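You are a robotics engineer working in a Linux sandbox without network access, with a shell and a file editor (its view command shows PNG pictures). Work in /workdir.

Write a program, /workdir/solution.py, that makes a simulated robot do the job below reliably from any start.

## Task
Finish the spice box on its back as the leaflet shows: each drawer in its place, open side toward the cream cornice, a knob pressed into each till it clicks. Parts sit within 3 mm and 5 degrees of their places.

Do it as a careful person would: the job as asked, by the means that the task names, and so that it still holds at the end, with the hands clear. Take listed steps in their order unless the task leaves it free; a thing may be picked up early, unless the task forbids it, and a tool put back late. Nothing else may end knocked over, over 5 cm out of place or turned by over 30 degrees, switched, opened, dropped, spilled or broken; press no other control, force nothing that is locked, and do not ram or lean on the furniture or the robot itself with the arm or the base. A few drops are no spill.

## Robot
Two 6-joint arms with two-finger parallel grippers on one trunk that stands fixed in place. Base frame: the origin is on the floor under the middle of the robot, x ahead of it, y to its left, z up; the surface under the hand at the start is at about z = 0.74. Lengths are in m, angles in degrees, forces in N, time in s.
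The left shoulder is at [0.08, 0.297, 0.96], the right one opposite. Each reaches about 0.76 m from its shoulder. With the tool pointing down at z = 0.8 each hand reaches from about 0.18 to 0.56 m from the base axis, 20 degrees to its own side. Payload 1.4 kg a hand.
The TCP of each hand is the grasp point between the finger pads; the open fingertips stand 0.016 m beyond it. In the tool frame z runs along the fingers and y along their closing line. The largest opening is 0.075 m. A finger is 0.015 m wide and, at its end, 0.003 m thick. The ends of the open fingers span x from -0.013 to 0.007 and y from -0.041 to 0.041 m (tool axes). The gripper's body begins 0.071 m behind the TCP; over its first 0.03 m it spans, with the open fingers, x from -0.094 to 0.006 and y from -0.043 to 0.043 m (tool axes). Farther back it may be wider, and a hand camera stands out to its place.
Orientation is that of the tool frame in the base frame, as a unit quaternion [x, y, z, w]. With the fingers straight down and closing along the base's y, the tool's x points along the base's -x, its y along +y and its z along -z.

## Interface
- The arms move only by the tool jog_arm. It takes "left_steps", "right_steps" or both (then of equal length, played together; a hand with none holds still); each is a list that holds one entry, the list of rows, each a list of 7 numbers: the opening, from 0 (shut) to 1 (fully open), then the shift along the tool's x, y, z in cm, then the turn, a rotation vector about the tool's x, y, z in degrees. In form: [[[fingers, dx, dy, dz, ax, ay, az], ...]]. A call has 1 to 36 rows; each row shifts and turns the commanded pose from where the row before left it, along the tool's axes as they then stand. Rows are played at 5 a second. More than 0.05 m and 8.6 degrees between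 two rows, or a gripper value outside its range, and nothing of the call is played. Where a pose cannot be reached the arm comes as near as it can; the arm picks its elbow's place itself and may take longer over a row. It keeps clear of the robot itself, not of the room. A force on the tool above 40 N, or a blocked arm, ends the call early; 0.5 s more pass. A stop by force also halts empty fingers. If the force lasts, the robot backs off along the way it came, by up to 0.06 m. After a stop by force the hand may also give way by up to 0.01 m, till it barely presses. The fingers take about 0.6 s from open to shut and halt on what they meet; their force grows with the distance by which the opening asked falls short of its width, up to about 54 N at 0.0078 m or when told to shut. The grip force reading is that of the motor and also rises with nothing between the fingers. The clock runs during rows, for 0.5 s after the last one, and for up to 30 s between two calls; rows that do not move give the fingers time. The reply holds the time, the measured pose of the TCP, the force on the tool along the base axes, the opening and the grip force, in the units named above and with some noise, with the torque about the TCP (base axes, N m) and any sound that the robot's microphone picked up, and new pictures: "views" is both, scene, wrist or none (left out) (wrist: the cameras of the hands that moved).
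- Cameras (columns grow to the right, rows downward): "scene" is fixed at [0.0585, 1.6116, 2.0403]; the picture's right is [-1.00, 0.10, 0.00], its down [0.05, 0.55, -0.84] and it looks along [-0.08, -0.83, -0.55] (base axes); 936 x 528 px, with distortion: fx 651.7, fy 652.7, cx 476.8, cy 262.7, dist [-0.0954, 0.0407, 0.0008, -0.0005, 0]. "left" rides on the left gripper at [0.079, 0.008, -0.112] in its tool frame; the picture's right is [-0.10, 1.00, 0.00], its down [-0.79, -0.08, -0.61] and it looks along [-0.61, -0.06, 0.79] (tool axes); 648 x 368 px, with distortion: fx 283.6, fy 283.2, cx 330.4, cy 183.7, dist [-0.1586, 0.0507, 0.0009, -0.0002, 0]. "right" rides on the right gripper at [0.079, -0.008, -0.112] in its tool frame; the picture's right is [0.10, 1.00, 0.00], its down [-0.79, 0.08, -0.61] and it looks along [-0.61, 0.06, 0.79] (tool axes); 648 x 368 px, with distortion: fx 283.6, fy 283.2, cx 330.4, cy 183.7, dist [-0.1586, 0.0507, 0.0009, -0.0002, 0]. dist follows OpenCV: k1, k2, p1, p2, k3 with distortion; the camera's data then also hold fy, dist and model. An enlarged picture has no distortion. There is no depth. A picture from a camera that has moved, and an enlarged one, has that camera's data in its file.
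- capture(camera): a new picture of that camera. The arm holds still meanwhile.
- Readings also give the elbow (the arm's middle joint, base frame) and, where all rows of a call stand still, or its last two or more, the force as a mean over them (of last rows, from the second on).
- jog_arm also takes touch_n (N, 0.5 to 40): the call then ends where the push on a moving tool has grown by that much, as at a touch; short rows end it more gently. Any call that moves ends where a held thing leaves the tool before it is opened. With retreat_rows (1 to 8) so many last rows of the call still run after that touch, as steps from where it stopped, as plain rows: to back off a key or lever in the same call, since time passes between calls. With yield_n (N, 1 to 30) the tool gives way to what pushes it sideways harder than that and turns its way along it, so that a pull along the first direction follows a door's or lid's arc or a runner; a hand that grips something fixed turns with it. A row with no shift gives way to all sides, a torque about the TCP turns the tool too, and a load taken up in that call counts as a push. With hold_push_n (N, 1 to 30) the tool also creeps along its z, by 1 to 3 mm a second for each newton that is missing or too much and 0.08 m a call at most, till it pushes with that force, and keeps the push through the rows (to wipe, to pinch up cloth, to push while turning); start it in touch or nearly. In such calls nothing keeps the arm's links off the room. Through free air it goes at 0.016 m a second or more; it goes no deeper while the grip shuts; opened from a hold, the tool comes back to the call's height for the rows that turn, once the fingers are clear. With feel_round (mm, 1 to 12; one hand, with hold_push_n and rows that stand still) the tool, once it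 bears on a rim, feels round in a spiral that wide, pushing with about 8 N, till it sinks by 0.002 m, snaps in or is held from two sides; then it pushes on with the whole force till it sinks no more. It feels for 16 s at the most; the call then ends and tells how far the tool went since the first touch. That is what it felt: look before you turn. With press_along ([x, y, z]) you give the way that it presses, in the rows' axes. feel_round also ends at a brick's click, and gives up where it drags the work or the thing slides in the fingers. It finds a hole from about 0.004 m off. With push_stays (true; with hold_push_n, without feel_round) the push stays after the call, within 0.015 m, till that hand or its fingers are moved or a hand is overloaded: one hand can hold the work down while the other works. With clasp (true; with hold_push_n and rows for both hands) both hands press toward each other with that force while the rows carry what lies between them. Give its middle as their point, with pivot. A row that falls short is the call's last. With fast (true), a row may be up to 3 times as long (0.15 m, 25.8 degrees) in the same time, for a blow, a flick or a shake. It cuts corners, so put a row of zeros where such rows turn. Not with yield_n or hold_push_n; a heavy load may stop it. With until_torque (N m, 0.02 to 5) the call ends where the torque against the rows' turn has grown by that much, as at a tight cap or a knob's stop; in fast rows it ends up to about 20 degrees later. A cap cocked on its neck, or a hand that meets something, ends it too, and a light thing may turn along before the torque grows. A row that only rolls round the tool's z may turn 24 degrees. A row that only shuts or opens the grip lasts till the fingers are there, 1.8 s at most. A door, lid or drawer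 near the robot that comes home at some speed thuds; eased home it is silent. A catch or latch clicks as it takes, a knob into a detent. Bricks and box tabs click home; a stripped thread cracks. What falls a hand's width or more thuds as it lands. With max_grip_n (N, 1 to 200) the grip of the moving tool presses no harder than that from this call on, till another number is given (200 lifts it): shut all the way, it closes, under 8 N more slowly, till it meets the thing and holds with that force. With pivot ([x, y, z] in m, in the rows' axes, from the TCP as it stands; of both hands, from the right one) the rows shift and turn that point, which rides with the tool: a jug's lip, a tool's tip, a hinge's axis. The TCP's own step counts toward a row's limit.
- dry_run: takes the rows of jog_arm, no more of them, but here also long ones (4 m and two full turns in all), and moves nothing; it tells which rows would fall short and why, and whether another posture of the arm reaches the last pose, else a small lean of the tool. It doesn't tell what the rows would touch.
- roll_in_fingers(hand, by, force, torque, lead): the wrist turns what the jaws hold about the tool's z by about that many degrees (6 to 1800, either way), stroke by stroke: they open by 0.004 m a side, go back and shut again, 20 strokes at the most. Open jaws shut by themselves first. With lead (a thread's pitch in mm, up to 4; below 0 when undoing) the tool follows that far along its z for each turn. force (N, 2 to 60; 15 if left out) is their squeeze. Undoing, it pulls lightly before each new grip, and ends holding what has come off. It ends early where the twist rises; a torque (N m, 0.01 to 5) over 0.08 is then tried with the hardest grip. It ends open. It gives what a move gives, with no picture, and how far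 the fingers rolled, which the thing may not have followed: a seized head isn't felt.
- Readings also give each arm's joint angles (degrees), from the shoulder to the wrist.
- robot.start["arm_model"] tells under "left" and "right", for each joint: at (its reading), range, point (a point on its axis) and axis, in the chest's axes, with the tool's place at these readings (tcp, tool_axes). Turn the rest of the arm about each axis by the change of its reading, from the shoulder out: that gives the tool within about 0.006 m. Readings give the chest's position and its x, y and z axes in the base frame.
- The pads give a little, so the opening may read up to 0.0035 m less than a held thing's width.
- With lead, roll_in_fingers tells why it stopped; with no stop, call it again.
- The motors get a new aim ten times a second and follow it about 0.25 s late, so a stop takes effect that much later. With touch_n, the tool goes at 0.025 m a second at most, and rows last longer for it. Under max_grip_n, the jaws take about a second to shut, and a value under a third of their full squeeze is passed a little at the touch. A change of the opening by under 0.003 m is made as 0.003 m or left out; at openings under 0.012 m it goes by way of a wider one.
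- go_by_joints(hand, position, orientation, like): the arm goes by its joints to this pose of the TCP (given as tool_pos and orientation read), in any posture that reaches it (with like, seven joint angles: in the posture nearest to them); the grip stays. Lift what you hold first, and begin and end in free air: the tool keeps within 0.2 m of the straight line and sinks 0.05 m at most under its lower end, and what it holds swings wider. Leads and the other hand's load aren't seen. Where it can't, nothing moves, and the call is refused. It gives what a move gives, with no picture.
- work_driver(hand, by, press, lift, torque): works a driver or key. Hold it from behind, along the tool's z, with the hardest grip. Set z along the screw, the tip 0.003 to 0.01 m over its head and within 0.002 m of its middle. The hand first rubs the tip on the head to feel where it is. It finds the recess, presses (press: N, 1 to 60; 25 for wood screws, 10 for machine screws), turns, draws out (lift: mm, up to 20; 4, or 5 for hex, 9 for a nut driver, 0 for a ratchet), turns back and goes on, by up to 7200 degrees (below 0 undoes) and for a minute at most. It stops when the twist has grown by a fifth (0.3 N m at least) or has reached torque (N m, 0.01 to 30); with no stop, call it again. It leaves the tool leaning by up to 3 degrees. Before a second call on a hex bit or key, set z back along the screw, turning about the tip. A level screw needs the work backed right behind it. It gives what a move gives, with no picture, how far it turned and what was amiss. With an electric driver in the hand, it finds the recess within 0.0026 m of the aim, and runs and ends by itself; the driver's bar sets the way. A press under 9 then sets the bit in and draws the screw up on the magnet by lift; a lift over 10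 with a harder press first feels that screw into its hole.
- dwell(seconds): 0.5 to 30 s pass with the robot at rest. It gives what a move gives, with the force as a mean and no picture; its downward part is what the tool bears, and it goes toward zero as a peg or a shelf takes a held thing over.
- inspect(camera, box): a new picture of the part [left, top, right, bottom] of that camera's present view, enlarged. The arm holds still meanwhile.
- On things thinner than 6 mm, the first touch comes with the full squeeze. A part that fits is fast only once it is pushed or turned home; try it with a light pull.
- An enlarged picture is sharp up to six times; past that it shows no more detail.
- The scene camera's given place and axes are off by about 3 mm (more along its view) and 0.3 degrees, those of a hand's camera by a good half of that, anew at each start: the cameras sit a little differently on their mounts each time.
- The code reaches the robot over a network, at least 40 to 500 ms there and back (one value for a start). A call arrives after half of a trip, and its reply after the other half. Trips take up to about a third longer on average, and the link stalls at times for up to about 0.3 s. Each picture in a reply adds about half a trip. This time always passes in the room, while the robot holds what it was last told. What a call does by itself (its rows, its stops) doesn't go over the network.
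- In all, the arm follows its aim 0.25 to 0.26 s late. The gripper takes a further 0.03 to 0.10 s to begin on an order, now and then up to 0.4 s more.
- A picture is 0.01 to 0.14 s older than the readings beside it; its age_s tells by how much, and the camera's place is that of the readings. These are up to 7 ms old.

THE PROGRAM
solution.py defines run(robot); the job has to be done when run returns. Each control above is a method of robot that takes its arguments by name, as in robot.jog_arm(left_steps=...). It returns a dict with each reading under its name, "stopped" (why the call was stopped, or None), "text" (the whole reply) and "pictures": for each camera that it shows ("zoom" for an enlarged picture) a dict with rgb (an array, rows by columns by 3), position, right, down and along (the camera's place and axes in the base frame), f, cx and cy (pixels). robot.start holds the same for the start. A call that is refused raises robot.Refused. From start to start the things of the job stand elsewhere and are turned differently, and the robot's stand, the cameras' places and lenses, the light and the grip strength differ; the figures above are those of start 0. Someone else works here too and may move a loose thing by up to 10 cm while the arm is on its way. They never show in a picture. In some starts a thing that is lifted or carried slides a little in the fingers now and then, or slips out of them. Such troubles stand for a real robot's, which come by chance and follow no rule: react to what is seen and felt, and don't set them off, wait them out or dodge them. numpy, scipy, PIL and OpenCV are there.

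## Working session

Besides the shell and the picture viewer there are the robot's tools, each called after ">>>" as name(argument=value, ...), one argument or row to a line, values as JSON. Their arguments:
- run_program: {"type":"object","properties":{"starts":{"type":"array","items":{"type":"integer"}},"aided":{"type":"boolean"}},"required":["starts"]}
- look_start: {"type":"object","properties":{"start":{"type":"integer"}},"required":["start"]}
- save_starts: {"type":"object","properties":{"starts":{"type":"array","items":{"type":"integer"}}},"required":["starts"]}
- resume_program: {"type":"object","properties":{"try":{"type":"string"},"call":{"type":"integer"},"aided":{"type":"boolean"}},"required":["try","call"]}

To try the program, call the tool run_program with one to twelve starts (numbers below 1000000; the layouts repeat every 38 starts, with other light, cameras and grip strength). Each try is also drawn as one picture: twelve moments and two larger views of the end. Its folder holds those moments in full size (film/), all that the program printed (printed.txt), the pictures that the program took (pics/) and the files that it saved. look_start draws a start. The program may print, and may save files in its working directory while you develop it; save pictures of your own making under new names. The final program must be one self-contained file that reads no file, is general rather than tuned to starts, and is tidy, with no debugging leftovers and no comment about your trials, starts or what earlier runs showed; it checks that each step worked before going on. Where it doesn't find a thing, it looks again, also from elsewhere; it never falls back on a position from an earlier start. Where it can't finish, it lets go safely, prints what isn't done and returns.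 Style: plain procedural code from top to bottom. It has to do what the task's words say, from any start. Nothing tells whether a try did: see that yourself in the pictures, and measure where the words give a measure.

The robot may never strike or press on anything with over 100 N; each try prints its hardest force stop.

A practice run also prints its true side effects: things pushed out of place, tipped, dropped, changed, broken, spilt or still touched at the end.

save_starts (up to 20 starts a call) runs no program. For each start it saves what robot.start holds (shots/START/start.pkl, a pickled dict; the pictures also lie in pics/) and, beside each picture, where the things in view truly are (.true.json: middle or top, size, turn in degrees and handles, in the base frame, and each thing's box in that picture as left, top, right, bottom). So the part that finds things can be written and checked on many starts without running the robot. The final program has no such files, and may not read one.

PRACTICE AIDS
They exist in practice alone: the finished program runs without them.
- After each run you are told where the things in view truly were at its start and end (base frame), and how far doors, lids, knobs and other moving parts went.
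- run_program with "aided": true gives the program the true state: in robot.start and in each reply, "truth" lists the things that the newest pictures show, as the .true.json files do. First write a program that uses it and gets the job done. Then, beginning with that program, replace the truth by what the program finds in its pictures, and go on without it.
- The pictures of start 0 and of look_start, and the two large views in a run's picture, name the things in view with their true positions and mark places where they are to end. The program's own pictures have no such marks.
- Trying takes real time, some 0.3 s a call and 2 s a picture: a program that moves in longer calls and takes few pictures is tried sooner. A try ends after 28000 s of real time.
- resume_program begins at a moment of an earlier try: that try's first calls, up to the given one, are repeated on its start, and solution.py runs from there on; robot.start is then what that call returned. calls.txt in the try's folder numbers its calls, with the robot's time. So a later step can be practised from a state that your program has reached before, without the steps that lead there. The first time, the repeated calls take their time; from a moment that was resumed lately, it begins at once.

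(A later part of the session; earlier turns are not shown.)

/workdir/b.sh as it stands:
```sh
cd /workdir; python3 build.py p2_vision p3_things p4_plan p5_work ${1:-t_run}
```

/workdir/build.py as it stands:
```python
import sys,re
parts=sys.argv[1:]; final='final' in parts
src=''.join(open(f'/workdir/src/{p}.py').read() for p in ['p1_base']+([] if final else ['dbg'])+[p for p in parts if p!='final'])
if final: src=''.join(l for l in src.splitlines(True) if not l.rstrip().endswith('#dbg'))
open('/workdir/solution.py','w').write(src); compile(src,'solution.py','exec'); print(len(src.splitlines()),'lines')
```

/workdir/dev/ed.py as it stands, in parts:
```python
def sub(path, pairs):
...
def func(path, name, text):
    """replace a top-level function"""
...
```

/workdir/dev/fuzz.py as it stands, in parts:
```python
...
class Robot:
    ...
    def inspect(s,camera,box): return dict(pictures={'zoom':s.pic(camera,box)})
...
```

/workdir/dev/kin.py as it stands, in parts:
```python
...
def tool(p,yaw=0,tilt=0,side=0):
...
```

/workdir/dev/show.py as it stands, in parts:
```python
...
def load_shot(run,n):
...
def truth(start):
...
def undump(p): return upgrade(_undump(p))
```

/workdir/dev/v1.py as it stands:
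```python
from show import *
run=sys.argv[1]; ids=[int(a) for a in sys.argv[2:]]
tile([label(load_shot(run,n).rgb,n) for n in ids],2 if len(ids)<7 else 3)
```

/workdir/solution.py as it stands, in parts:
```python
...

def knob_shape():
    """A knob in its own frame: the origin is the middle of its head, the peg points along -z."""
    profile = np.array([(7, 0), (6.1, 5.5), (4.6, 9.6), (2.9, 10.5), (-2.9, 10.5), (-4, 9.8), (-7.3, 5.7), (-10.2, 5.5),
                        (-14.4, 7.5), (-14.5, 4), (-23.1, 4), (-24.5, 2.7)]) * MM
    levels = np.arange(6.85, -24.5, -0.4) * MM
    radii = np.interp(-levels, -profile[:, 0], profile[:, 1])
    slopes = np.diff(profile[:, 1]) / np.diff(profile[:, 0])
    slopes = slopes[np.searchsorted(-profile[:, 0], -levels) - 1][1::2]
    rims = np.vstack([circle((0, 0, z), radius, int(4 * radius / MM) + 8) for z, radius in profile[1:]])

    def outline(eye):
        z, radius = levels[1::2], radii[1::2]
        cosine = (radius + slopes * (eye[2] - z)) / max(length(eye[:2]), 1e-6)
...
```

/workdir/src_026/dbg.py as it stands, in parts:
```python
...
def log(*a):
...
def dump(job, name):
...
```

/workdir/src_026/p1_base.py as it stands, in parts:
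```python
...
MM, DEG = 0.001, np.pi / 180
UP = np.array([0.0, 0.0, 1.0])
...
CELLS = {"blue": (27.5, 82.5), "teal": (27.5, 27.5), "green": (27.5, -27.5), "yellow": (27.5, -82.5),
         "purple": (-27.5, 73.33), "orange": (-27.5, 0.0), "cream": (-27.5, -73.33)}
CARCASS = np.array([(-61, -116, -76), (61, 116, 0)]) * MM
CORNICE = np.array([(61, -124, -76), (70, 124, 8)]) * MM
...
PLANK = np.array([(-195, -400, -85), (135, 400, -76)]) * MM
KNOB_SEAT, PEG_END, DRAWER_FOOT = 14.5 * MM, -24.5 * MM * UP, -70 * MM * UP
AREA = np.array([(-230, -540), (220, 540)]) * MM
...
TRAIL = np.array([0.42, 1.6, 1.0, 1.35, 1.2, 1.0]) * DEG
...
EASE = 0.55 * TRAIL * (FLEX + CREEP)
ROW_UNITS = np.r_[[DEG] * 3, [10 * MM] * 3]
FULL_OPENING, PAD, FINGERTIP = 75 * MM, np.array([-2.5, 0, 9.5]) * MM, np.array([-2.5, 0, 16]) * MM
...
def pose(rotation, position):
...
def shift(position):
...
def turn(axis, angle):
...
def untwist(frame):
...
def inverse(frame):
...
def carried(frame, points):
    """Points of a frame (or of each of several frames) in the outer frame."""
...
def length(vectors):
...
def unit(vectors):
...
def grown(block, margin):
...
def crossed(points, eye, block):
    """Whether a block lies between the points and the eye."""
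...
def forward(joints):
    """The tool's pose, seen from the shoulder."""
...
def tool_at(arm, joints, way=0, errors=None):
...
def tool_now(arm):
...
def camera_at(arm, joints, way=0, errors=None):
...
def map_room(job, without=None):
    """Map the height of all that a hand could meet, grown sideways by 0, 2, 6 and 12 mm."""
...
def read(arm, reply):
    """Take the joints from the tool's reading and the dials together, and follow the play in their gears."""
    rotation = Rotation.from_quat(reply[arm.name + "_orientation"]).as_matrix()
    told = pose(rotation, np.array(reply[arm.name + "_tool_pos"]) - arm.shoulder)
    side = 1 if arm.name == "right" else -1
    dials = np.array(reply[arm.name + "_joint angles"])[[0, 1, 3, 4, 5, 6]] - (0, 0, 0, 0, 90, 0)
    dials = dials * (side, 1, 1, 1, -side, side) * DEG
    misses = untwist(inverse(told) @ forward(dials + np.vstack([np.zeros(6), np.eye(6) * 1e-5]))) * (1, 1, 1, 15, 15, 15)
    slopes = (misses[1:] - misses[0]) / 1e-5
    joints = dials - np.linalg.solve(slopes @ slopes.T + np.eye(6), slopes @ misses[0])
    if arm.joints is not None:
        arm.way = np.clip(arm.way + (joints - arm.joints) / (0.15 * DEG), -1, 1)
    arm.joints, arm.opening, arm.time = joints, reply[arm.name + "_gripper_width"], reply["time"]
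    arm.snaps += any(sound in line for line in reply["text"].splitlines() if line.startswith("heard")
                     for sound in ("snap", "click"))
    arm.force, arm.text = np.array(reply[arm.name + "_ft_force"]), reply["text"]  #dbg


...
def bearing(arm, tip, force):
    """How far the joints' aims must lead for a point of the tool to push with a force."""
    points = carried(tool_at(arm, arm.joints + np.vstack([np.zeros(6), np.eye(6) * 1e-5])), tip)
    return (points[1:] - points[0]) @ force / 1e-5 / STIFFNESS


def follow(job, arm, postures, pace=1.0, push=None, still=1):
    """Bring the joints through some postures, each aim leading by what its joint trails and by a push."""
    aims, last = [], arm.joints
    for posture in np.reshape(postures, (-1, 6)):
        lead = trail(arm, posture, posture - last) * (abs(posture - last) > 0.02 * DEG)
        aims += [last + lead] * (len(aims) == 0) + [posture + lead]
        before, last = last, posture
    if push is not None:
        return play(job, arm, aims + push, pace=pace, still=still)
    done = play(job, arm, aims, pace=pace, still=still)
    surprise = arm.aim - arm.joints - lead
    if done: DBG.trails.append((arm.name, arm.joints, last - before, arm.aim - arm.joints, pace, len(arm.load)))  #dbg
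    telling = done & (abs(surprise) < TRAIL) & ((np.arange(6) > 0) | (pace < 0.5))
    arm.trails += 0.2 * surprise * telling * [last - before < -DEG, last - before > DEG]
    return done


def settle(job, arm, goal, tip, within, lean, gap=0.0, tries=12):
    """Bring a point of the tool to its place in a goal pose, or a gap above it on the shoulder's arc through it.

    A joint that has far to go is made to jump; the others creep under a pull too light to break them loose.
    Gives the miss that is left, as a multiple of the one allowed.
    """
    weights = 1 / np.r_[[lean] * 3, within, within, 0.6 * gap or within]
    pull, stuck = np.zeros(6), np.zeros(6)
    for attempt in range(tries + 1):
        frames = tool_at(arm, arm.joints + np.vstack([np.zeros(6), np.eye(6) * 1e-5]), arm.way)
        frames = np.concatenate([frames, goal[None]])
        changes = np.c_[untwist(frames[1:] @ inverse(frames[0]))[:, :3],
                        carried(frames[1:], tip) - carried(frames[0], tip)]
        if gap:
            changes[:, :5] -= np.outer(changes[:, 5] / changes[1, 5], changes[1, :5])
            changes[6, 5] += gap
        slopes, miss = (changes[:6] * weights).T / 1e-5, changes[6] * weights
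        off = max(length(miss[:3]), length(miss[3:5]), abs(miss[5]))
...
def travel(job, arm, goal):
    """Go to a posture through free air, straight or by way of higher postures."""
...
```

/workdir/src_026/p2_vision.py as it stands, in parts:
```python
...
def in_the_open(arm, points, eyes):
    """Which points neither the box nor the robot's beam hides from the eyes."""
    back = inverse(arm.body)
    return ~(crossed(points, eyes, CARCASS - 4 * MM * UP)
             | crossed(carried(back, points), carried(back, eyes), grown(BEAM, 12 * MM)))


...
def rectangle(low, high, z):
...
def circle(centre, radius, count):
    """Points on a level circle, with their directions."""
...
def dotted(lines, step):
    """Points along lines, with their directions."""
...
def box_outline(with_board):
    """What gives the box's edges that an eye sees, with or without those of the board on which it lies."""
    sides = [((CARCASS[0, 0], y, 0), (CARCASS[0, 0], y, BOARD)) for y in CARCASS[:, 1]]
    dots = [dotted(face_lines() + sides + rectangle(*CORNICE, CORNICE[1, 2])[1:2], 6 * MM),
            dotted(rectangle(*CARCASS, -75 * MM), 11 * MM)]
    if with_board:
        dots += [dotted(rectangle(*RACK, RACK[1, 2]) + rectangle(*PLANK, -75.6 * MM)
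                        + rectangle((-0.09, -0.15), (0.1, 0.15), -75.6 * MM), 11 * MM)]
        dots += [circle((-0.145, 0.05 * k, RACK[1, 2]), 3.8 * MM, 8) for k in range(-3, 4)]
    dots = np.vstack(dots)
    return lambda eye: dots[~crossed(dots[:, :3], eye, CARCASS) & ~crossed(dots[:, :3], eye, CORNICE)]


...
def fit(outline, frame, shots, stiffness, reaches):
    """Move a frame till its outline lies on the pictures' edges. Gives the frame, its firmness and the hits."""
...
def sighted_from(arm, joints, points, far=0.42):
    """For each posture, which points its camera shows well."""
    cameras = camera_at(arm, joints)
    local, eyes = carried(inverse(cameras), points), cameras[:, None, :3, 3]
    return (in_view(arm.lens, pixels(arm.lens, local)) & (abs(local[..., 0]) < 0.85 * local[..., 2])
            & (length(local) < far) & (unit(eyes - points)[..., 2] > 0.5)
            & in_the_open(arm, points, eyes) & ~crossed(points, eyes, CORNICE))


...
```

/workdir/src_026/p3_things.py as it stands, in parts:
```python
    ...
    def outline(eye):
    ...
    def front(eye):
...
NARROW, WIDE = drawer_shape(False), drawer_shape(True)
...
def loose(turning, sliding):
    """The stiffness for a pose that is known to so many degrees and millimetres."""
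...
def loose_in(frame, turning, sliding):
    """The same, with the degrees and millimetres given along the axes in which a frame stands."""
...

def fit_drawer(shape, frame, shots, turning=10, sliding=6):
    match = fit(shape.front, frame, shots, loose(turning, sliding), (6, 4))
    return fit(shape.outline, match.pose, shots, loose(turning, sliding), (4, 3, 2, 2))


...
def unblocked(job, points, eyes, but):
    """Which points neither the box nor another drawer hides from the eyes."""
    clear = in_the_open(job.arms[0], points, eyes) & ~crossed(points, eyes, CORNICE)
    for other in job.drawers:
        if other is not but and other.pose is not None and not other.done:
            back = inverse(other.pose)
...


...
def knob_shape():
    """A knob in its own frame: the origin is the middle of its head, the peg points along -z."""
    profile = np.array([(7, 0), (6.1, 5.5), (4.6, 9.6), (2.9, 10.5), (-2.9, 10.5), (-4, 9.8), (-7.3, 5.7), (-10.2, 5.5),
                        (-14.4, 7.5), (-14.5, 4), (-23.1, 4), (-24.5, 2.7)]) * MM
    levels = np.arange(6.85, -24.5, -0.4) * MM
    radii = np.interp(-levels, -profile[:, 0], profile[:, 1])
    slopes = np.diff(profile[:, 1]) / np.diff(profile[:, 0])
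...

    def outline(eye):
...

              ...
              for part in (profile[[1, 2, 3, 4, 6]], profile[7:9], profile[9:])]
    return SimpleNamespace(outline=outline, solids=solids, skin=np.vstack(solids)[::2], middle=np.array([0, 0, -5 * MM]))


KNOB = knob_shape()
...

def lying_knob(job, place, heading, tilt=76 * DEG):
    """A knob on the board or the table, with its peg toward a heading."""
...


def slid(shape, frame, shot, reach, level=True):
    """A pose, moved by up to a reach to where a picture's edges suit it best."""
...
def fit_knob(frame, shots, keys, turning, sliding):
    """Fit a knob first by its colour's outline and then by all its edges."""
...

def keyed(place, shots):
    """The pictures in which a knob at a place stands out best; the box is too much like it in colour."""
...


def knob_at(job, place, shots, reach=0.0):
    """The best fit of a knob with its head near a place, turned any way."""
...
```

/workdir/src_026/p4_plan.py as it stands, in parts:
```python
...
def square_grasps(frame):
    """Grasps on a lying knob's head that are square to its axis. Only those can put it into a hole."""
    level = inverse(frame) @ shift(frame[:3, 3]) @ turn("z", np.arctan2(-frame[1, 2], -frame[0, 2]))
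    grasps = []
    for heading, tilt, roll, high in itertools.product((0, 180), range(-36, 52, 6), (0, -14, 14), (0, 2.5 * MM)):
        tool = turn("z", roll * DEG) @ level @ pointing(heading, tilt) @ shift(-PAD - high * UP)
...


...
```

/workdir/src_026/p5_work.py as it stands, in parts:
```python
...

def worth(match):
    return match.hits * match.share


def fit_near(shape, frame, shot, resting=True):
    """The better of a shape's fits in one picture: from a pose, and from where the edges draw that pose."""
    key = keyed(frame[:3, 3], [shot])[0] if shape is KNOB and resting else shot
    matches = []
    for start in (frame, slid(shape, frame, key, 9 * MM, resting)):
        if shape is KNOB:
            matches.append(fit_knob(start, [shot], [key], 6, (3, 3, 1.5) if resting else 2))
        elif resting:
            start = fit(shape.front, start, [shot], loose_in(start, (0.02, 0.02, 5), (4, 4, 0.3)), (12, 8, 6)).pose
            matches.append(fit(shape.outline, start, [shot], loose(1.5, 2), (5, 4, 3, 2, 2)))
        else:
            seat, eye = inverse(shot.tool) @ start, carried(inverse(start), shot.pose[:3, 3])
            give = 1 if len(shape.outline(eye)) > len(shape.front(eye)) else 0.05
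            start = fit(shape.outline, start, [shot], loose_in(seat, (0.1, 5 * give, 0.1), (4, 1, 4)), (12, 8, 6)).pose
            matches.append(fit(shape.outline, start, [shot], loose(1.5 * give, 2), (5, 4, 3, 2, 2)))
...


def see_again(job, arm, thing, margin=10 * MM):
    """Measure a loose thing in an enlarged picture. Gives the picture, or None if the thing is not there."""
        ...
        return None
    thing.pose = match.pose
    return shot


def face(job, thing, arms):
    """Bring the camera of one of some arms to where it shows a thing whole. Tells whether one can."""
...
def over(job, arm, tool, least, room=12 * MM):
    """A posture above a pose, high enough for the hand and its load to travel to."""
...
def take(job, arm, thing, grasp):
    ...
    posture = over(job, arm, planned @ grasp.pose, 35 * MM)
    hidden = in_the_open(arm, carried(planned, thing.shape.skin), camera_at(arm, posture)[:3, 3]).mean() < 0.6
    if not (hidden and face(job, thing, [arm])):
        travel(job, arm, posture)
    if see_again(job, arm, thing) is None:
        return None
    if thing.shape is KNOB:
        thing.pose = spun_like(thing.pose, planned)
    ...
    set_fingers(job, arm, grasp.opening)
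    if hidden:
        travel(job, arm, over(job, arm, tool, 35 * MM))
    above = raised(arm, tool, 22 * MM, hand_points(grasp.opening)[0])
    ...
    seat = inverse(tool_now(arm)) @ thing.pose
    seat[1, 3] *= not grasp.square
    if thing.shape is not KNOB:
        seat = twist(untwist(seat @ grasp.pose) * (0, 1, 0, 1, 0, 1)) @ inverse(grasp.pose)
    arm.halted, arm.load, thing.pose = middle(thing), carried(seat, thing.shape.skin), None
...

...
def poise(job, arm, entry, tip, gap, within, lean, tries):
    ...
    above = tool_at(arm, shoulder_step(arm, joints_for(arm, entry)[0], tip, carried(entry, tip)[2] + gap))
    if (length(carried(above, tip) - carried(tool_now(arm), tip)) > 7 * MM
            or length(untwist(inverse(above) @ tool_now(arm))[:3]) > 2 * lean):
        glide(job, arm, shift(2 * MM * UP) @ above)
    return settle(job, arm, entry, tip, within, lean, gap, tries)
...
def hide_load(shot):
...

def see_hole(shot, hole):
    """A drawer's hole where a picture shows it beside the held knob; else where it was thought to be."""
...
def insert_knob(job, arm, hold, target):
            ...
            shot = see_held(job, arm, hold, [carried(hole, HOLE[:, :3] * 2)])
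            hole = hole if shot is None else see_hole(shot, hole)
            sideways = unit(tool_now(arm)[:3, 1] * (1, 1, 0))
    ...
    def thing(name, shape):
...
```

```bash
cd /workdir/dev; cat > thole.py <<'E'
from show import *
import re, solution
solution.log=lambda *a:None
D=[]
for f in sorted(glob.glob('/workdir/runs/026_start*/log.txt')):
    run=os.path.dirname(f); job=undump(run+'/ready.pkl'); job.shots=[]; to=None
    for l in open(f):
        m=re.match(r'\[(\d+)\] MOVE knob (\w+) cost ([\d.]+) to (\w+)',l)
        if m: to=m[4]
        m=re.match(r'\[(\d+)\]\s+hole ',l)
        if m:
            s=load_shot(run,int(m[1])); s.arm=SimpleNamespace(body=job.arms[0].body,load=np.zeros((0,3)))
            dr=[t for t in s.truth if t['name'].startswith(to)]
            if not dr: continue
            dc=np.array(dr[0]['centre'])
            kn=min([t for t in s.truth if 'knob' in t['name']],key=lambda t:length(np.array(t['centre'])-dc-(0,0,.057)))
            if kn['tilt']>3: continue
            true=(np.array(kn['centre'])-dc)/MM-(0,0,35)
            start=shift(carried(s.tool,PAD))
            side=unit(s.pose[:3,3]-start[:3,3])[2]<0.64
            best=None
            for st in (start,slid(KNOB,start,s,9*MM,False)):
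                t=3 if side else 0.05
                m1=fit(KNOB.outline,st,[s],loose((t,t,.1),2),(6,4,3)); m1=fit(KNOB.outline,m1.pose,[s],loose((t,t,.1),1.5),(2,2))
                if best is None or worth(m1)>worth(best): best=m1
            if best.share<0.8: continue
            s.arm.load=carried(inverse(s.tool)@best.pose,KNOB.skin); hide_load(s)
            del s.rgb; s.tone=s.tone.astype(np.float16)
            D.append((os.path.basename(run)[9:],s,to,true,best.pose,side))
pickle.dump(D,open('/tmp/holes.pkl','wb')); print(len(D))
E
python3 thole.py; cat > thole2.py <<'E'
from show import *
D=pickle.load(open('/tmp/holes.pkl','rb'))
rim=circle(-0.4*MM*UP,4.2*MM,24)
res={}
for run,s,to,true,kp,side in D:
    s.tone=s.tone.astype(np.float32)
    hole=shift(np.r_[CELLS[to],0]*MM); plate=(NARROW if CELLS[to][0]>0 else WIDE).plate
    c=carried(kp,np.array([0,0,-8.75*MM]))
    sideways=unit(s.tool[:3,1]*(1,1,0)); along=np.cross(UP,sideways)
    def put(k,h,m=None):
        e=(c-h[:3,3])/MM-true
        res.setdefault((side,k),[]).append((e@along,e@sideways,e[2],m.share if m else 1,m.hits if m else 0))
    put('none',hole)
    m=fit(lambda e:rim,hole,[s],loose(0.1,(1.5,1.5,0.2)),(7,4,2,2))
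    put('old',m.pose if m.hits>11 and m.share>.65 else hole,m)
    for gr in (-0.4,0,0.3):
        o=np.vstack([dotted(rectangle(*grown(plate,gr*MM),-0.3*MM),2*MM),rim])
        for zs in (0.3,1.5):
            m=fit(lambda e:o,hole,[s],loose((0.1,0.1,0.5),(1.5,1.5,zs)),(9,6,4,3,2)); put(f'rect{gr} z{zs}',m.pose,m)
for k,v in sorted(res.items()):
    v=np.array(v); print(k,len(v),'mean',v.mean(0),'sd',v.std(0)[:3],'p90',np.percentile(length(v[:,:2]),90).round(2))
E
python3 thole2.py
```

```text
179
(np.False_, 'none') 62 mean [ 0.35 -0.08 -0.52  1.    0.  ] sd [1.31 0.74 1.07] p90 2.4
(np.False_, 'old') 62 mean [ 0.35 -0.08 -0.52  0.22  1.56] sd [1.31 0.74 1.07] p90 2.4
(np.False_, 'rect-0.4 z0.3') 62 mean [-0.34  0.2  -0.6   0.78 33.45] sd [0.65 0.64 1.08] p90 1.51
(np.False_, 'rect-0.4 z1.5') 62 mean [ 0.15  0.05 -2.7   0.92 38.82] sd [0.75 0.59 1.95] p90 1.49
(np.False_, 'rect0 z0.3') 62 mean [ 0.03  0.03 -0.56  0.87 38.23] sd [0.64 0.58 1.1 ] p90 1.26
(np.False_, 'rect0 z1.5') 62 mean [ 0.15 -0.09 -1.35  0.92 40.23] sd [0.68 0.55 1.94] p90 1.41
(np.False_, 'rect0.3 z0.3') 62 mean [ 0.28 -0.13 -0.5   0.84 36.71] sd [0.62 0.61 1.1 ] p90 1.3
(np.False_, 'rect0.3 z1.5') 62 mean [ 0.13 -0.17 -0.12  0.92 39.95] sd [0.72 0.57 1.9 ] p90 1.34
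(np.True_, 'none') 117 mean [-1.33  0.3   0.36  1.    0.  ] sd [1.06 1.25 0.66] p90 3.15
(np.True_, 'old') 117 mean [-1.12  0.23  0.33  0.62 13.71] sd [1.22 1.12 0.66] p90 3.06
(np.True_, 'rect-0.4 z0.3') 117 mean [-2.01  0.11 -0.21  0.58 52.28] sd [1.37 0.88 0.72] p90 3.69
(np.True_, 'rect-0.4 z1.5') 117 mean [-5.25  0.01 -1.58  0.75 67.17] sd [2.19 0.82 0.99] p90 8.13
(np.True_, 'rect0 z0.3') 117 mean [-1.73  0.09 -0.1   0.69 64.24] sd [1.4  0.88 0.6 ] p90 3.87
(np.True_, 'rect0 z1.5') 117 mean [-3.58  0.05 -0.91  0.79 72.62] sd [2.04 0.98 0.84] p90 6.34
(np.True_, 'rect0.3 z0.3') 117 mean [-1.24  0.13  0.08  0.73 67.48] sd [1.44 0.72 0.58] p90 3.41
(np.True_, 'rect0.3 z1.5') 117 mean [-2.23  0.12 -0.36  0.8  73.35] sd [1.94 0.72 0.77] p90 4.94
```

```bash
cd /workdir/dev; cat > thole3.py <<'E'
from show import *
D=pickle.load(open('/tmp/holes.pkl','rb'))
rim=circle(-0.4*MM*UP,4.2*MM,24)
res={}
for run,s,to,true,kp,side in D:
    s.tone=s.tone.astype(np.float32)
    hole=shift(np.r_[CELLS[to],0]*MM); plate=(NARROW if CELLS[to][0]>0 else WIDE).plate
    c=carried(kp,np.array([0,0,-8.75*MM]))
    sideways=unit(s.tool[:3,1]*(1,1,0)); along=np.cross(UP,sideways)
    o=np.vstack([dotted(rectangle(*grown(plate,0.2*MM),-0.3*MM),2*MM),rim])
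    m=fit(lambda e:o,hole,[s],loose((0.1,0.1,0.5),(1.5,1.5,0.3)),(9,6,4,3,2))
    m0=fit(lambda e:rim,hole,[s],loose(0.1,(1.5,1.5,0.2)),(7,4,2,2)); h0=m0.pose if m0.hits>11 and m0.share>.65 else hole
    r=[]
    for h in (hole,h0,m.pose):
        e=(c-h[:3,3])/MM-true; r+=[e@along,e@sideways,e[2]]
    res.setdefault((bool(side),run,s.hand),[]).append(r+list(carried(inverse(s.tool),kp[:3,3])/MM))
np.set_printoptions(precision=1)
for k,v in sorted(res.items()):
    v=np.array(v); print(k,len(v),v.mean(0)[:3],v.mean(0)[3:6],v.mean(0)[6:9],'sd',v.std(0)[[0,3,6]],'head',v.mean(0)[9:])
E
python3 thole3.py
```

```text
(False, '0', 'left') 2 [-1.4  0.3  0.9] [-1.4  0.3  0.9] [-0.6 -0.4  0.9] sd [1.1 1.1 0.3] head [-2.   0.5  9.1]
(False, '0', 'right') 1 [ 0.1 -1.1  0.1] [ 0.1 -1.1  0.1] [ 0.9 -1.   0.2] sd [0. 0. 0.] head [ 1.9  0.2 11.3]
(False, '18', 'left') 5 [ 0.6 -0.2 -1.3] [ 0.6 -0.2 -1.3] [ 0.7 -0.9 -1.2] sd [0.7 0.7 0.4] head [-2.  -0.4  9.4]
(False, '18', 'right') 8 [ 1.2 -0.2 -0.3] [ 1.2 -0.2 -0.3] [ 0.1 -0.3 -0.3] sd [1.2 1.2 0.5] head [-1.2  0.7  8.3]
(False, '3', 'left') 8 [-0.2 -0.1 -0.4] [-0.2 -0.1 -0.4] [ 0.2 -0.  -0.3] sd [1.1 1.1 0.3] head [-2.4  0.  10.8]
(False, '3', 'right') 5 [ 0.4 -0.5 -0.1] [ 0.4 -0.5 -0.1] [ 0.1 -0.  -0.1] sd [0.9 0.9 0.6] head [-1.4 -0.   9. ]
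(False, '4', 'right') 1 [-0.2  0.5 -0.4] [-0.2  0.5 -0.4] [-0.4  0.2 -0.3] sd [0. 0. 0.] head [-2.5 -0.4 11.3]
(False, '5', 'left') 16 [ 1.  -0.2 -1.4] [ 1.  -0.2 -1.4] [ 0.2  0.3 -1.5] sd [0.6 0.6 0.7] head [-3.2  0.1 10.5]
(False, '5', 'right') 11 [ 0.5  0.  -0.6] [ 0.5  0.  -0.6] [ 0.4 -0.2 -0.6] sd [0.9 0.9 0.7] head [-2.8  0.5  9.3]
(False, '7', 'right') 5 [-2.2  1.   1.6] [-2.2  1.   1.6] [-0.2  0.   1.7] sd [1.1 1.1 0.4] head [-3.  -0.1 13.1]
(True, '0', 'left') 10 [-1.5 -1.4  0.7] [-1.4 -1.4  0.7] [-1.2 -0.5  0.2] sd [0.4 0.5 0.8] head [-1.3  0.4 10.2]
(True, '0', 'right') 4 [-0.5  0.6  0.1] [-0.7  0.4  0.1] [-0.3 -0.1  0.2] sd [0.4 0.2 0.7] head [-3.6  0.5 10.6]
(True, '18', 'left') 2 [-1.2 -0.3 -0.3] [-1.3 -0.5 -0.2] [-0.6 -0.8 -0. ] sd [0.1 0.2 0.2] head [-2.  -0.5 11.7]
(True, '19', 'left') 10 [-1.9 -1.3  0.1] [-1.6 -0.6  0. ] [-2.3 -0.3 -0.1] sd [0.7 0.9 1.2] head [-2.3  0.5  9.8]
(True, '19', 'right') 7 [-0.4 -0.1  0.1] [-0.8 -0.1  0.1] [-1.6  0.1 -0.1] sd [0.6 0.4 0.9] head [-3.3  0.1  9.4]
(True, '24', 'left') 13 [-1.2  0.   0.2] [-1.1  0.1  0.2] [-2.3  0.  -0.2] sd [1.  1.3 1.3] head [-3.4 -0.4 10.1]
(True, '24', 'right') 4 [-0.6  0.8  0. ] [-1.1  0.1  0.1] [-1.2  0.   0.1] sd [0.5 0.4 1.3] head [-2.3  0.1  9.1]
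(True, '3', 'left') 2 [-1.1 -0.7 -0.1] [-1.8 -0.4 -0.1] [-3.1 -0.8 -0.3] sd [0.3 1.2 0.5] head [-2.2 -0.1 10.1]
(True, '3', 'right') 3 [-1.7 -0.   0.4] [-1.9  0.   0.1] [-1.7  0.   0.2] sd [0.9 0.8 0.9] head [-1.   0.5 10.9]
(True, '4', 'left') 8 [-1.6  1.   0.5] [-1.1  0.6  0.5] [-1.6  0.1 -0.2] sd [0.8 1.  1.2] head [-2.9  0.3 11. ]
(True, '4', 'right') 6 [-2.4  1.1  0. ] [-1.2  0.8 -0. ] [-1.7  0.5 -0.3] sd [0.9 1.8 1.5] head [-2.1  0.1  9.9]
(True, '5', 'left') 12 [-2.5 -0.1  0.4] [-2.3 -0.1  0.4] [-1.9 -0.2 -0.1] sd [0.7 0.7 0.9] head [ 0.5  0.1 11.4]
(True, '5', 'right') 9 [-0.8  0.7  0.6] [0.4 0.4 0.5] [0.  0.5 0.3] sd [0.7 1.1 0.4] head [-2.4  0.1  8.9]
(True, '7', 'left') 24 [-1.   1.5  0.7] [-0.9  1.4  0.6] [-1.2  0.6  0.2] sd [1.3 1.2 1.8] head [-3.7  0.7 11.3]
(True, '7', 'right') 3 [-0.2  0.9  0. ] [-0.   0.3  0. ] [0.3 0.2 0.3] sd [0.2 1.6 0.5] head [-2.1  0.5 10.1]
```

```bash
cd /workdir/dev; cat > thole4.py <<'E'
from show import *
import solution, inspect
D=pickle.load(open('/tmp/holes.pkl','rb'))
rim=circle(-0.4*MM*UP,4.2*MM,24)
src=inspect.getsource(solution.knob_shape)
res={}
K={}
for name,expr in (('1','* MM'),('r.985','* MM * (1, 0.985)'),('all.99','* MM * 0.99'),('r-.12','* MM - (0, 0.12 * MM)')):
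    g=dict(vars(solution)); exec(src.replace('(-24.5, 2.7)]) * MM','(-24.5, 2.7)]) '+expr).replace('np.arange(6.85, -24.5','np.arange(6.85, -24.2'),g); K[name]=g['knob_shape']()
for run,s,to,true,kp,side in D:
    s.tone=s.tone.astype(np.float32)
    hole=shift(np.r_[CELLS[to],0]*MM); plate=(NARROW if CELLS[to][0]>0 else WIDE).plate
    sideways=unit(s.tool[:3,1]*(1,1,0)); along=np.cross(UP,sideways)
    o=np.vstack([dotted(rectangle(*grown(plate,0.2*MM),-0.3*MM),2*MM),rim])
    ray=unit(hole[:3,3]-s.pose[:3,3]); st=loose((0.05,0.05,0.5),1.5); st[3:,3:]+=np.outer(ray,ray)/(0.1*MM)**2
    m=fit(lambda e:o,hole,[s],st,(9,6,4,3,2))
    free=s.free; s.free=load_shot('../runs/026_start'+run,s.id).free
    for name,k in K.items():
        t=3 if side else 0.05
        m1=fit(k.outline,kp,[s],loose((t,t,.1),2),(3,2,2))
        e=(carried(m1.pose,np.array([0,0,-8.75*MM]))-m.pose[:3,3])/MM-true
        res.setdefault((bool(side),name),[]).append((e@along,e@sideways,e[2],m1.share,m.share,m.hits,length((m.pose-hole)[:3,3])/MM))
for k,v in sorted(res.items()):
    v=np.array(v); print(k,len(v),'mean',v.mean(0),'sd',v.std(0)[:3],'p90',np.percentile(length(v[:,:2]),90).round(2),'low',np.percentile(v[:,4:6],5,axis=0),v[:,6].max().round(1))
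E
python3 thole4.py
```

```text
(False, '1') 62 mean [ 0.17 -0.1  -0.46  0.97  0.84 36.94  1.15] sd [0.66 0.6  1.2 ] p90 1.28 low [ 0.66 16.05] 3.1
(False, 'all.99') 62 mean [-0.02 -0.11  0.76  0.96  0.84 36.94  1.15] sd [0.74 0.62 1.17] p90 1.58 low [ 0.66 16.05] 3.1
(False, 'r-.12') 62 mean [-0.01 -0.11  0.84  0.97  0.84 36.94  1.15] sd [0.73 0.62 1.12] p90 1.52 low [ 0.66 16.05] 3.1
(False, 'r.985') 62 mean [-0.03 -0.1   1.19  0.97  0.84 36.94  1.15] sd [0.73 0.62 1.04] p90 1.47 low [ 0.66 16.05] 3.1
(True, '1') 117 mean [-1.22  0.11  0.02  0.92  0.71 65.85  1.14] sd [0.97 0.75 0.47] p90 2.75 low [ 0.44 42.  ] 3.1
(True, 'all.99') 117 mean [ 0.08  0.14  0.23  0.92  0.71 65.85  1.14] sd [0.98 0.74 0.5 ] p90 1.91 low [ 0.44 42.  ] 3.1
(True, 'r-.12') 117 mean [-0.36  0.13  0.23  0.91  0.71 65.85  1.14] sd [0.96 0.74 0.48] p90 1.9 low [ 0.44 42.  ] 3.1
(True, 'r.985') 117 mean [-0.65  0.13  0.16  0.92  0.71 65.85  1.14] sd [0.97 0.74 0.48] p90 2.12 low [ 0.44 42.  ] 3.1
```

```bash
cd /workdir/dev; cat ed.py; python3 - <<'E'
from ed import *
sub('p1_base',[("""    telling = done & (abs(surprise) < TRAIL) & ((np.arange(6) > 0) | (pace < 0.5))
    arm.trails += 0.2 * surprise * telling * [last - before < -DEG, last - before > DEG]
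""","""    telling = done & ((np.arange(6) > 0) | (pace < 0.5))
    arm.trails += 0.22 * np.clip(surprise, -TRAIL, TRAIL) * telling * [last - before < -DEG, last - before > DEG]
"""),
("KNOB_SEAT, PEG_END, DRAWER_FOOT = 14.5 * MM, -24.5 * MM * UP, -70 * MM * UP","KNOB_SEAT, KNOB_LEAN, PEG_END, DRAWER_FOOT = 14.5 * MM, 76 * DEG, -24.5 * MM * UP, -70 * MM * UP"),
("""    misses = untwist(inverse(told) @ forward(dials + np.vstack([np.zeros(6), np.eye(6) * 1e-5]))) * (1, 1, 1, 15, 15, 15)
""","""    misses = untwist(inverse(told) @ forward(dials + NUDGES)) * (1, 1, 1, 15, 15, 15)
"""),
("tool_at(arm, arm.joints + np.vstack([np.zeros(6), np.eye(6) * 1e-5])), tip)","tool_at(arm, arm.joints + NUDGES), tip)"),
("tool_at(arm, arm.joints + np.vstack([np.zeros(6), np.eye(6) * 1e-5]), arm.way)","tool_at(arm, arm.joints + NUDGES, arm.way)"),
("ROW_UNITS = ","NUDGES = np.vstack([np.zeros(6), np.eye(6) * 1e-5])\nROW_UNITS = "),
])
sub('p2_vision',[("""    return ~(crossed(points, eyes, CARCASS - 4 * MM * UP)
""","""    return ~(crossed(points, eyes, CARCASS - 4 * MM * UP) | crossed(points, eyes, CORNICE)
"""),
("""            & (length(local) < far) & (unit(eyes - points)[..., 2] > 0.5)
            & in_the_open(arm, points, eyes) & ~crossed(points, eyes, CORNICE))""",
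"""            & (length(local) < far) & (unit(eyes - points)[..., 2] > 0.5) & in_the_open(arm, points, eyes))"""),
("""    return lambda eye: dots[~crossed(dots[:, :3], eye, CARCASS) & ~crossed(dots[:, :3], eye, CORNICE)]""",
 """    return lambda eye: dots[~crossed(dots[:, :3], eye, CARCASS)]""")])
sub('p3_things',[("in_the_open(job.arms[0], points, eyes) & ~crossed(points, eyes, CORNICE)","in_the_open(job.arms[0], points, eyes)"),
("""    profile = np.array([(7, 0), (6.1, 5.5), (4.6, 9.6), (2.9, 10.5), (-2.9, 10.5), (-4, 9.8), (-7.3, 5.7), (-10.2, 5.5),
                        (-14.4, 7.5), (-14.5, 4), (-23.1, 4), (-24.5, 2.7)]) * MM
    levels = np.arange(6.85, -24.5, -0.4) * MM
""","""    profile = np.array([(6.95, 0), (6.05, 5.45), (4.55, 9.53), (2.88, 10.42), (-2.88, 10.42), (-3.97, 9.73),
                        (-7.25, 5.66), (-10.1, 5.46), (-14.3, 7.45), (-14.4, 3.97), (-22.9, 3.97), (-24.3, 2.68)]) * MM
    levels = np.arange(6.85, -24.2, -0.4) * MM
"""),
("""    return SimpleNamespace(outline=outline, solids=solids, skin=np.vstack(solids)[::2], middle=np.array([0, 0, -5 * MM]))""",
"""    return SimpleNamespace(outline=outline, solids=solids, skin=np.vstack(solids)[::2], middle=-5 * MM * UP)"""),
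("""def lying_knob(job, place, heading, tilt=76 * DEG):""","""def levelled(frame):
    \"\"\"A level frame at a knob's head, with x toward its peg.\"\"\"
    return shift(frame[:3, 3]) @ turn("z", np.arctan2(-frame[1, 2], -frame[0, 2]))


def lying_knob(job, place, heading, tilt=KNOB_LEAN):"""),
("""def keyed(place, shots):""","""def laid_flat(match, shot):
    \"\"\"A knob's fit at the lean with which it rests on a flat top, unless a picture speaks against that.\"\"\"
    start = levelled(match.pose) @ turn("y", -KNOB_LEAN)
    flat = fit(KNOB.outline, start, [shot], loose_in(start, (0.02, 0.02, 3), 1.5), (3, 2, 2))
    return flat if abs(flat.pose[2, 2] - match.pose[2, 2]) < 0.22 and worth(flat) > 0.85 * worth(match) else match


def keyed(place, shots):"""),
("""def fit_drawer(shape, frame, shots, turning=10, sliding=6):
    match = fit(shape.front, frame, shots, loose(turning, sliding), (6, 4))
    return fit(shape.outline, match.pose, shots, loose(turning, sliding), (4, 3, 2, 2))
""","""def worth(match):
    return match.hits * match.share


def fit_drawer(shape, frame, shots):
    match = fit(shape.front, frame, shots, loose(10, 6), (6, 4))
    return fit(shape.outline, match.pose, shots, loose(10, 6), (4, 3, 2, 2))
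"""),
])
sub('p4_plan',[("""    level = inverse(frame) @ shift(frame[:3, 3]) @ turn("z", np.arctan2(-frame[1, 2], -frame[0, 2]))
    grasps = []
""","""    level, grasps = inverse(frame) @ levelled(frame), []
"""),("""    level = inverse(frame) @ shift(frame[:3, 3]) @ turn("z", np.arctan2(-frame[1, 2], -frame[0, 2]))
    heading,""","""    level = inverse(frame) @ levelled(frame)
    heading,""")])
sub('p5_work',[("""def worth(match):
    return match.hits * match.share


""",""),
("""    for start in (frame, slid(shape, frame, key, 9 * MM, resting)):
        if shape is KNOB:
            matches.append(fit_knob(start, [shot], [key], 6, (3, 3, 1.5) if resting else 2))
""","""    for start in (frame, slid(shape, frame, key, 9 * MM, resting)):
        eye = carried(inverse(start), shot.pose[:3, 3])
        if shape is KNOB:
            end_on = not resting and unit(eye)[2] > 0.7
            matches.append(fit_knob(start, [shot], [key], 0.03 if end_on else 6, (3, 3, 1.5) if resting else 2))
"""),
("""            seat, eye = inverse(shot.tool) @ start, carried(inverse(start), shot.pose[:3, 3])
            give = 1 if len(shape.outline(eye)) > len(shape.front(eye)) else 0.05
""","""            seat, give = inverse(shot.tool) @ start, 1 if len(shape.outline(eye)) > len(shape.front(eye)) else 0.05
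"""),
("""    thing.pose = match.pose
    return shot
""","""    thing.pose = (laid_flat(match, shot) if thing.shape is KNOB else match).pose
    if thing.shape is KNOB: log("   lean", np.arccos(match.pose[2, 2]) // DEG, np.arccos(thing.pose[2, 2]) // DEG)  #dbg
    return shot
"""),
("""    hidden = in_the_open(arm, carried(planned, thing.shape.skin), camera_at(arm, posture)[:3, 3]).mean() < 0.6
    if not (hidden and face(job, thing, [arm])):
        travel(job, arm, posture)
    if see_again(job, arm, thing) is None:
        return None
""","""    hidden = in_the_open(arm, carried(planned, thing.shape.skin), camera_at(arm, posture)[:3, 3]).mean() < 0.7
    for aside in (hidden, True)[:1 + (thing.shape is KNOB)]:
        thing.pose = planned
        map_room(job)
        if not (aside and face(job, thing, [arm])):
            travel(job, arm, posture)
        if see_again(job, arm, thing) is not None:
            break
    else:
        return None
"""),
("""    if hidden:
        travel(job, arm, over(job, arm, tool, 35 * MM))""","""    if aside:
        travel(job, arm, over(job, arm, tool, 35 * MM))"""),
("""    seat[1, 3] *= not grasp.square
    if thing.shape is not KNOB:
""","""    if grasp.square or thing.shape is not KNOB:
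"""),
("""    if (length(carried(above, tip) - carried(tool_now(arm), tip)) > 7 * MM
            or length(untwist(inverse(above) @ tool_now(arm))[:3]) > 2 * lean):
""","""    miss, askew = carried(above, tip) - carried(tool_now(arm), tip), untwist(inverse(above) @ tool_now(arm))[:3]
    if length(miss) > 7 * MM or miss[2] > 0.75 * gap or length(askew) > 2 * lean:
"""),
("hole = hole if shot is None else see_hole(shot, hole)","hole = hole if shot is None else see_hole(shot, hole, NARROW if target[0, 3] > 0 else WIDE)"),
])
func('p5_work','see_hole','''def see_hole(shot, hole, shape):
    """A drawer's hole, moved across the view to where a picture shows its front beside the held knob."""
    dots = np.vstack([dotted(rectangle(*grown(shape.plate, 0.2 * MM), -0.3 * MM), 2 * MM),
                      circle(-0.4 * MM * UP, 4.2 * MM, 24)])
    ray, stiffness = unit(hole[:3, 3] - shot.pose[:3, 3]), loose((0.05, 0.05, 0.5), 1.5)
    stiffness[3:, 3:] += np.outer(ray, ray) / (0.1 * MM) ** 2
    match = fit(lambda eye: dots, hole, [hide_load(shot)], stiffness, (9, 6, 4, 3, 2))
    move = (match.pose - hole)[:3, 3]
    log("  hole", f"{match.share:.2f} {match.hits}", move / MM)  #dbg
    plain = shot.pose[2, 3] > 25 * MM and match.hits > 14 and match.share > 0.45 and length(move) < 3.5 * MM
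    return shift(move * plain) @ hole
''')
E
cd ..; bash b.sh p6_run; cd dev; python3 lint.py
```

```text
def sub(path, pairs):
    path='/workdir/src/'+path.removesuffix('.py')+'.py'
    s=open(path).read()
    for a,b in pairs:
        assert s.count(a)==1, (path, a, s.count(a))
        s=s.replace(a,b)
    open(path,'w').write(s)
def func(path, name, text):
    """replace a top-level function"""
    import re
    path='/workdir/src/'+path.removesuffix('.py')+'.py'
    s=open(path).read()
    a=s.index('\ndef '+name+'(')+1
    m=re.search(r'\n\n\n(?=\S)', s[a:])
    b=a+m.start() if m else len(s.rstrip())
    s=s[:a]+text.strip('\n')+s[b:] if text.strip() else s[:a]+s[b+3:]
    open(path,'w').write(s)
2285 lines
unused local step in lattice
shadow rise in backward
unused local back in error_slopes
unused local opening in hand_parts
unused local side in hand_parts
unused local ends in travel
unused local job in trace
unused local __init__ in Counted
unused local __getattr__ in Counted
unused local job in keep
unused local persistent_id in Pk
unused local s in persistent_id
unused local persistent_load in Un
unused local s in persistent_load
shadow middle in photograph
unused local ring in rectangle
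unused local points in best_shots
shadow place in drawer_guesses
shadow place in find_drawers
shadow place in lying_knob
shadow place in keyed
shadow place in knob_at
shadow rise in knob_at
unused local grid in odd_spots
shadow place in is_new
shadow place in find_knobs
shadow rise in find_leaflet
unused local inward in find_leaflet
unused local points in find_leaflet
unused local tool in square_grasps
shadow holds in strains
unused local spins in goals_for
shadow holds in plan_move
unused local arm in plan_move
shadow place in set_down
unused local eye in lambda
unused local eye in lambda
unused local thing in get_ready
unused globals {'run', 'undump'}
long 516 150
long 1953 121
long 2033 121
```

```bash
cd /workdir/dev; cat > tflat.py <<'E'
from show import *
import re, solution
solution.log=lambda *a:None
rng=np.random.default_rng(0); R=[]
for f in sorted(glob.glob('/workdir/runs/026_start*/log.txt')):
    run=os.path.dirname(f); job=undump(run+'/ready.pkl'); job.shots=[]
    for l in open(f):
        m=re.match(r'\[(\d+)\]\s+see knob.*\] \[(.*)\]$',l.strip())
        if not m: continue
        p=np.array(m[2].split(),float)*MM
        if p[2]>-0.03: continue
        s=load_shot(run,int(m[1])); s.arm=[a for a in job.arms if a.name==s.hand][0]
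        bx=[t for t in s.truth if t['name']=='spice box']
        b=truth(int(run.split('start')[1]))[1]
        ks=[t for t in s.truth if 'knob' in t['name']]
        if not ks: continue
        t=min(ks,key=lambda t:length(np.array(t['centre'])-b-p))
        if length(np.array(t['centre'])-b-p)>0.02: continue
        head=(np.array(t['centre'])-b-p)[:2]
        start=shift(p)@turn('z',np.arctan2(head[1],head[0]))@turn('y',-(76+rng.normal(0,4))*DEG)
        m1=max([fit_near(KNOB,start,s),knob_at(job,p,[s],0.01)],key=worth)
        m2=laid_flat(m1,s)
        th=np.arccos(unit(carried(inverse(m2.pose),s.pose[:3,3]))[2])/DEG
        R.append((t['tilt'],np.arccos(m1.pose[2,2])/DEG,np.arccos(m2.pose[2,2])/DEG,m1.share,m2.share,th,length((m1.pose-m2.pose)[:3,3])/MM))
        if abs(R[-1][2]-t['tilt'])>2.5: print(run[-8:],m[1],np.array(R[-1]))
R=np.array(R); print(len(R),'free rms',np.sqrt(((R[:,1]-R[:,0])**2).mean()),np.median(abs(R[:,1]-R[:,0])),'flat',np.sqrt(((R[:,2]-R[:,0])**2).mean()),R[:,3:5].mean(0),R[:,6].max())
E
python3 tflat.py
```

```text
6_start0 593 [76.   58.24 58.24  0.91  0.91  5.09  0.  ]
_start18 422 [76.   68.6  68.6   0.87  0.87  5.01  0.  ]
_start18 541 [76.   68.09 68.09  0.96  0.96  6.97  0.  ]
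_start18 543 [76.   71.55 71.55  0.95  0.95  4.6   0.  ]
_start18 606 [76.   72.25 72.25  0.92  0.92  4.2   0.  ]
_start18 689 [76.   82.99 82.99  0.84  0.84 98.48  0.  ]
_start18 751 [76.   66.79 66.79  0.86  0.86 18.21  0.  ]
_start18 881 [76.   72.7  72.7   0.9   0.9   3.64  0.  ]
_start24 389 [76.   69.94 69.94  0.96  0.96  4.48  0.  ]
_start24 804 [76.   79.33 79.33  0.23  0.23 70.6   0.  ]
6_start4 516 [76.   66.14 66.14  0.73  0.73  6.39  0.  ]
6_start5 819 [76.   68.8  68.8   0.91  0.91  4.16  0.  ]
6_start7 409 [ 48.    98.63  98.63   0.52   0.52 119.8    0.  ]
130 free rms 5.216135710535545 0.6709729601652228 flat 5.097788707095602 [0.85 0.85] 1.4597309671713525
```

```bash
cd /workdir/dev; python3 - <<'E'
from ed import *
sub('p3_things',[("    return flat if abs(flat.pose[2, 2] - match.pose[2, 2]) < 0.22 and worth(flat) > 0.85 * worth(match) else match",
"    return flat if abs(flat.pose[2, 2] - match.pose[2, 2]) < 0.3 and flat.share > match.share - 0.12 else match")])
E
cd ..; bash b.sh p6_run; cd dev; python3 tflat.py; python3 v1.py ../runs/026_start7 409 534; cp ../v/a.png ../v/a1.png;  python3 v1.py ../runs/026_start24 804 389; python3 -c "
import cv2,numpy as np
cv2.imwrite('../v/a.png',np.vstack([cv2.imread('../v/a1.png'),cv2.imread('../v/a.png')]))"
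```

```text
2285 lines
6_start0 593 [76.   58.24 58.24  0.91  0.91  5.09  0.  ]
_start18 541 [76.   68.09 68.09  0.96  0.96  6.97  0.  ]
_start18 751 [76.   66.79 66.79  0.86  0.86 18.21  0.  ]
_start18 881 [76.   72.7  72.7   0.9   0.9   3.64  0.  ]
6_start5 819 [76.   68.8  68.8   0.91  0.91  4.16  0.  ]
6_start7 409 [ 48.    98.63  98.63   0.52   0.52 119.8    0.  ]
130 free rms 5.216135710535545 0.6709729601652228 flat 4.875782947919813 [0.85 0.84] 1.5713445873321614
```

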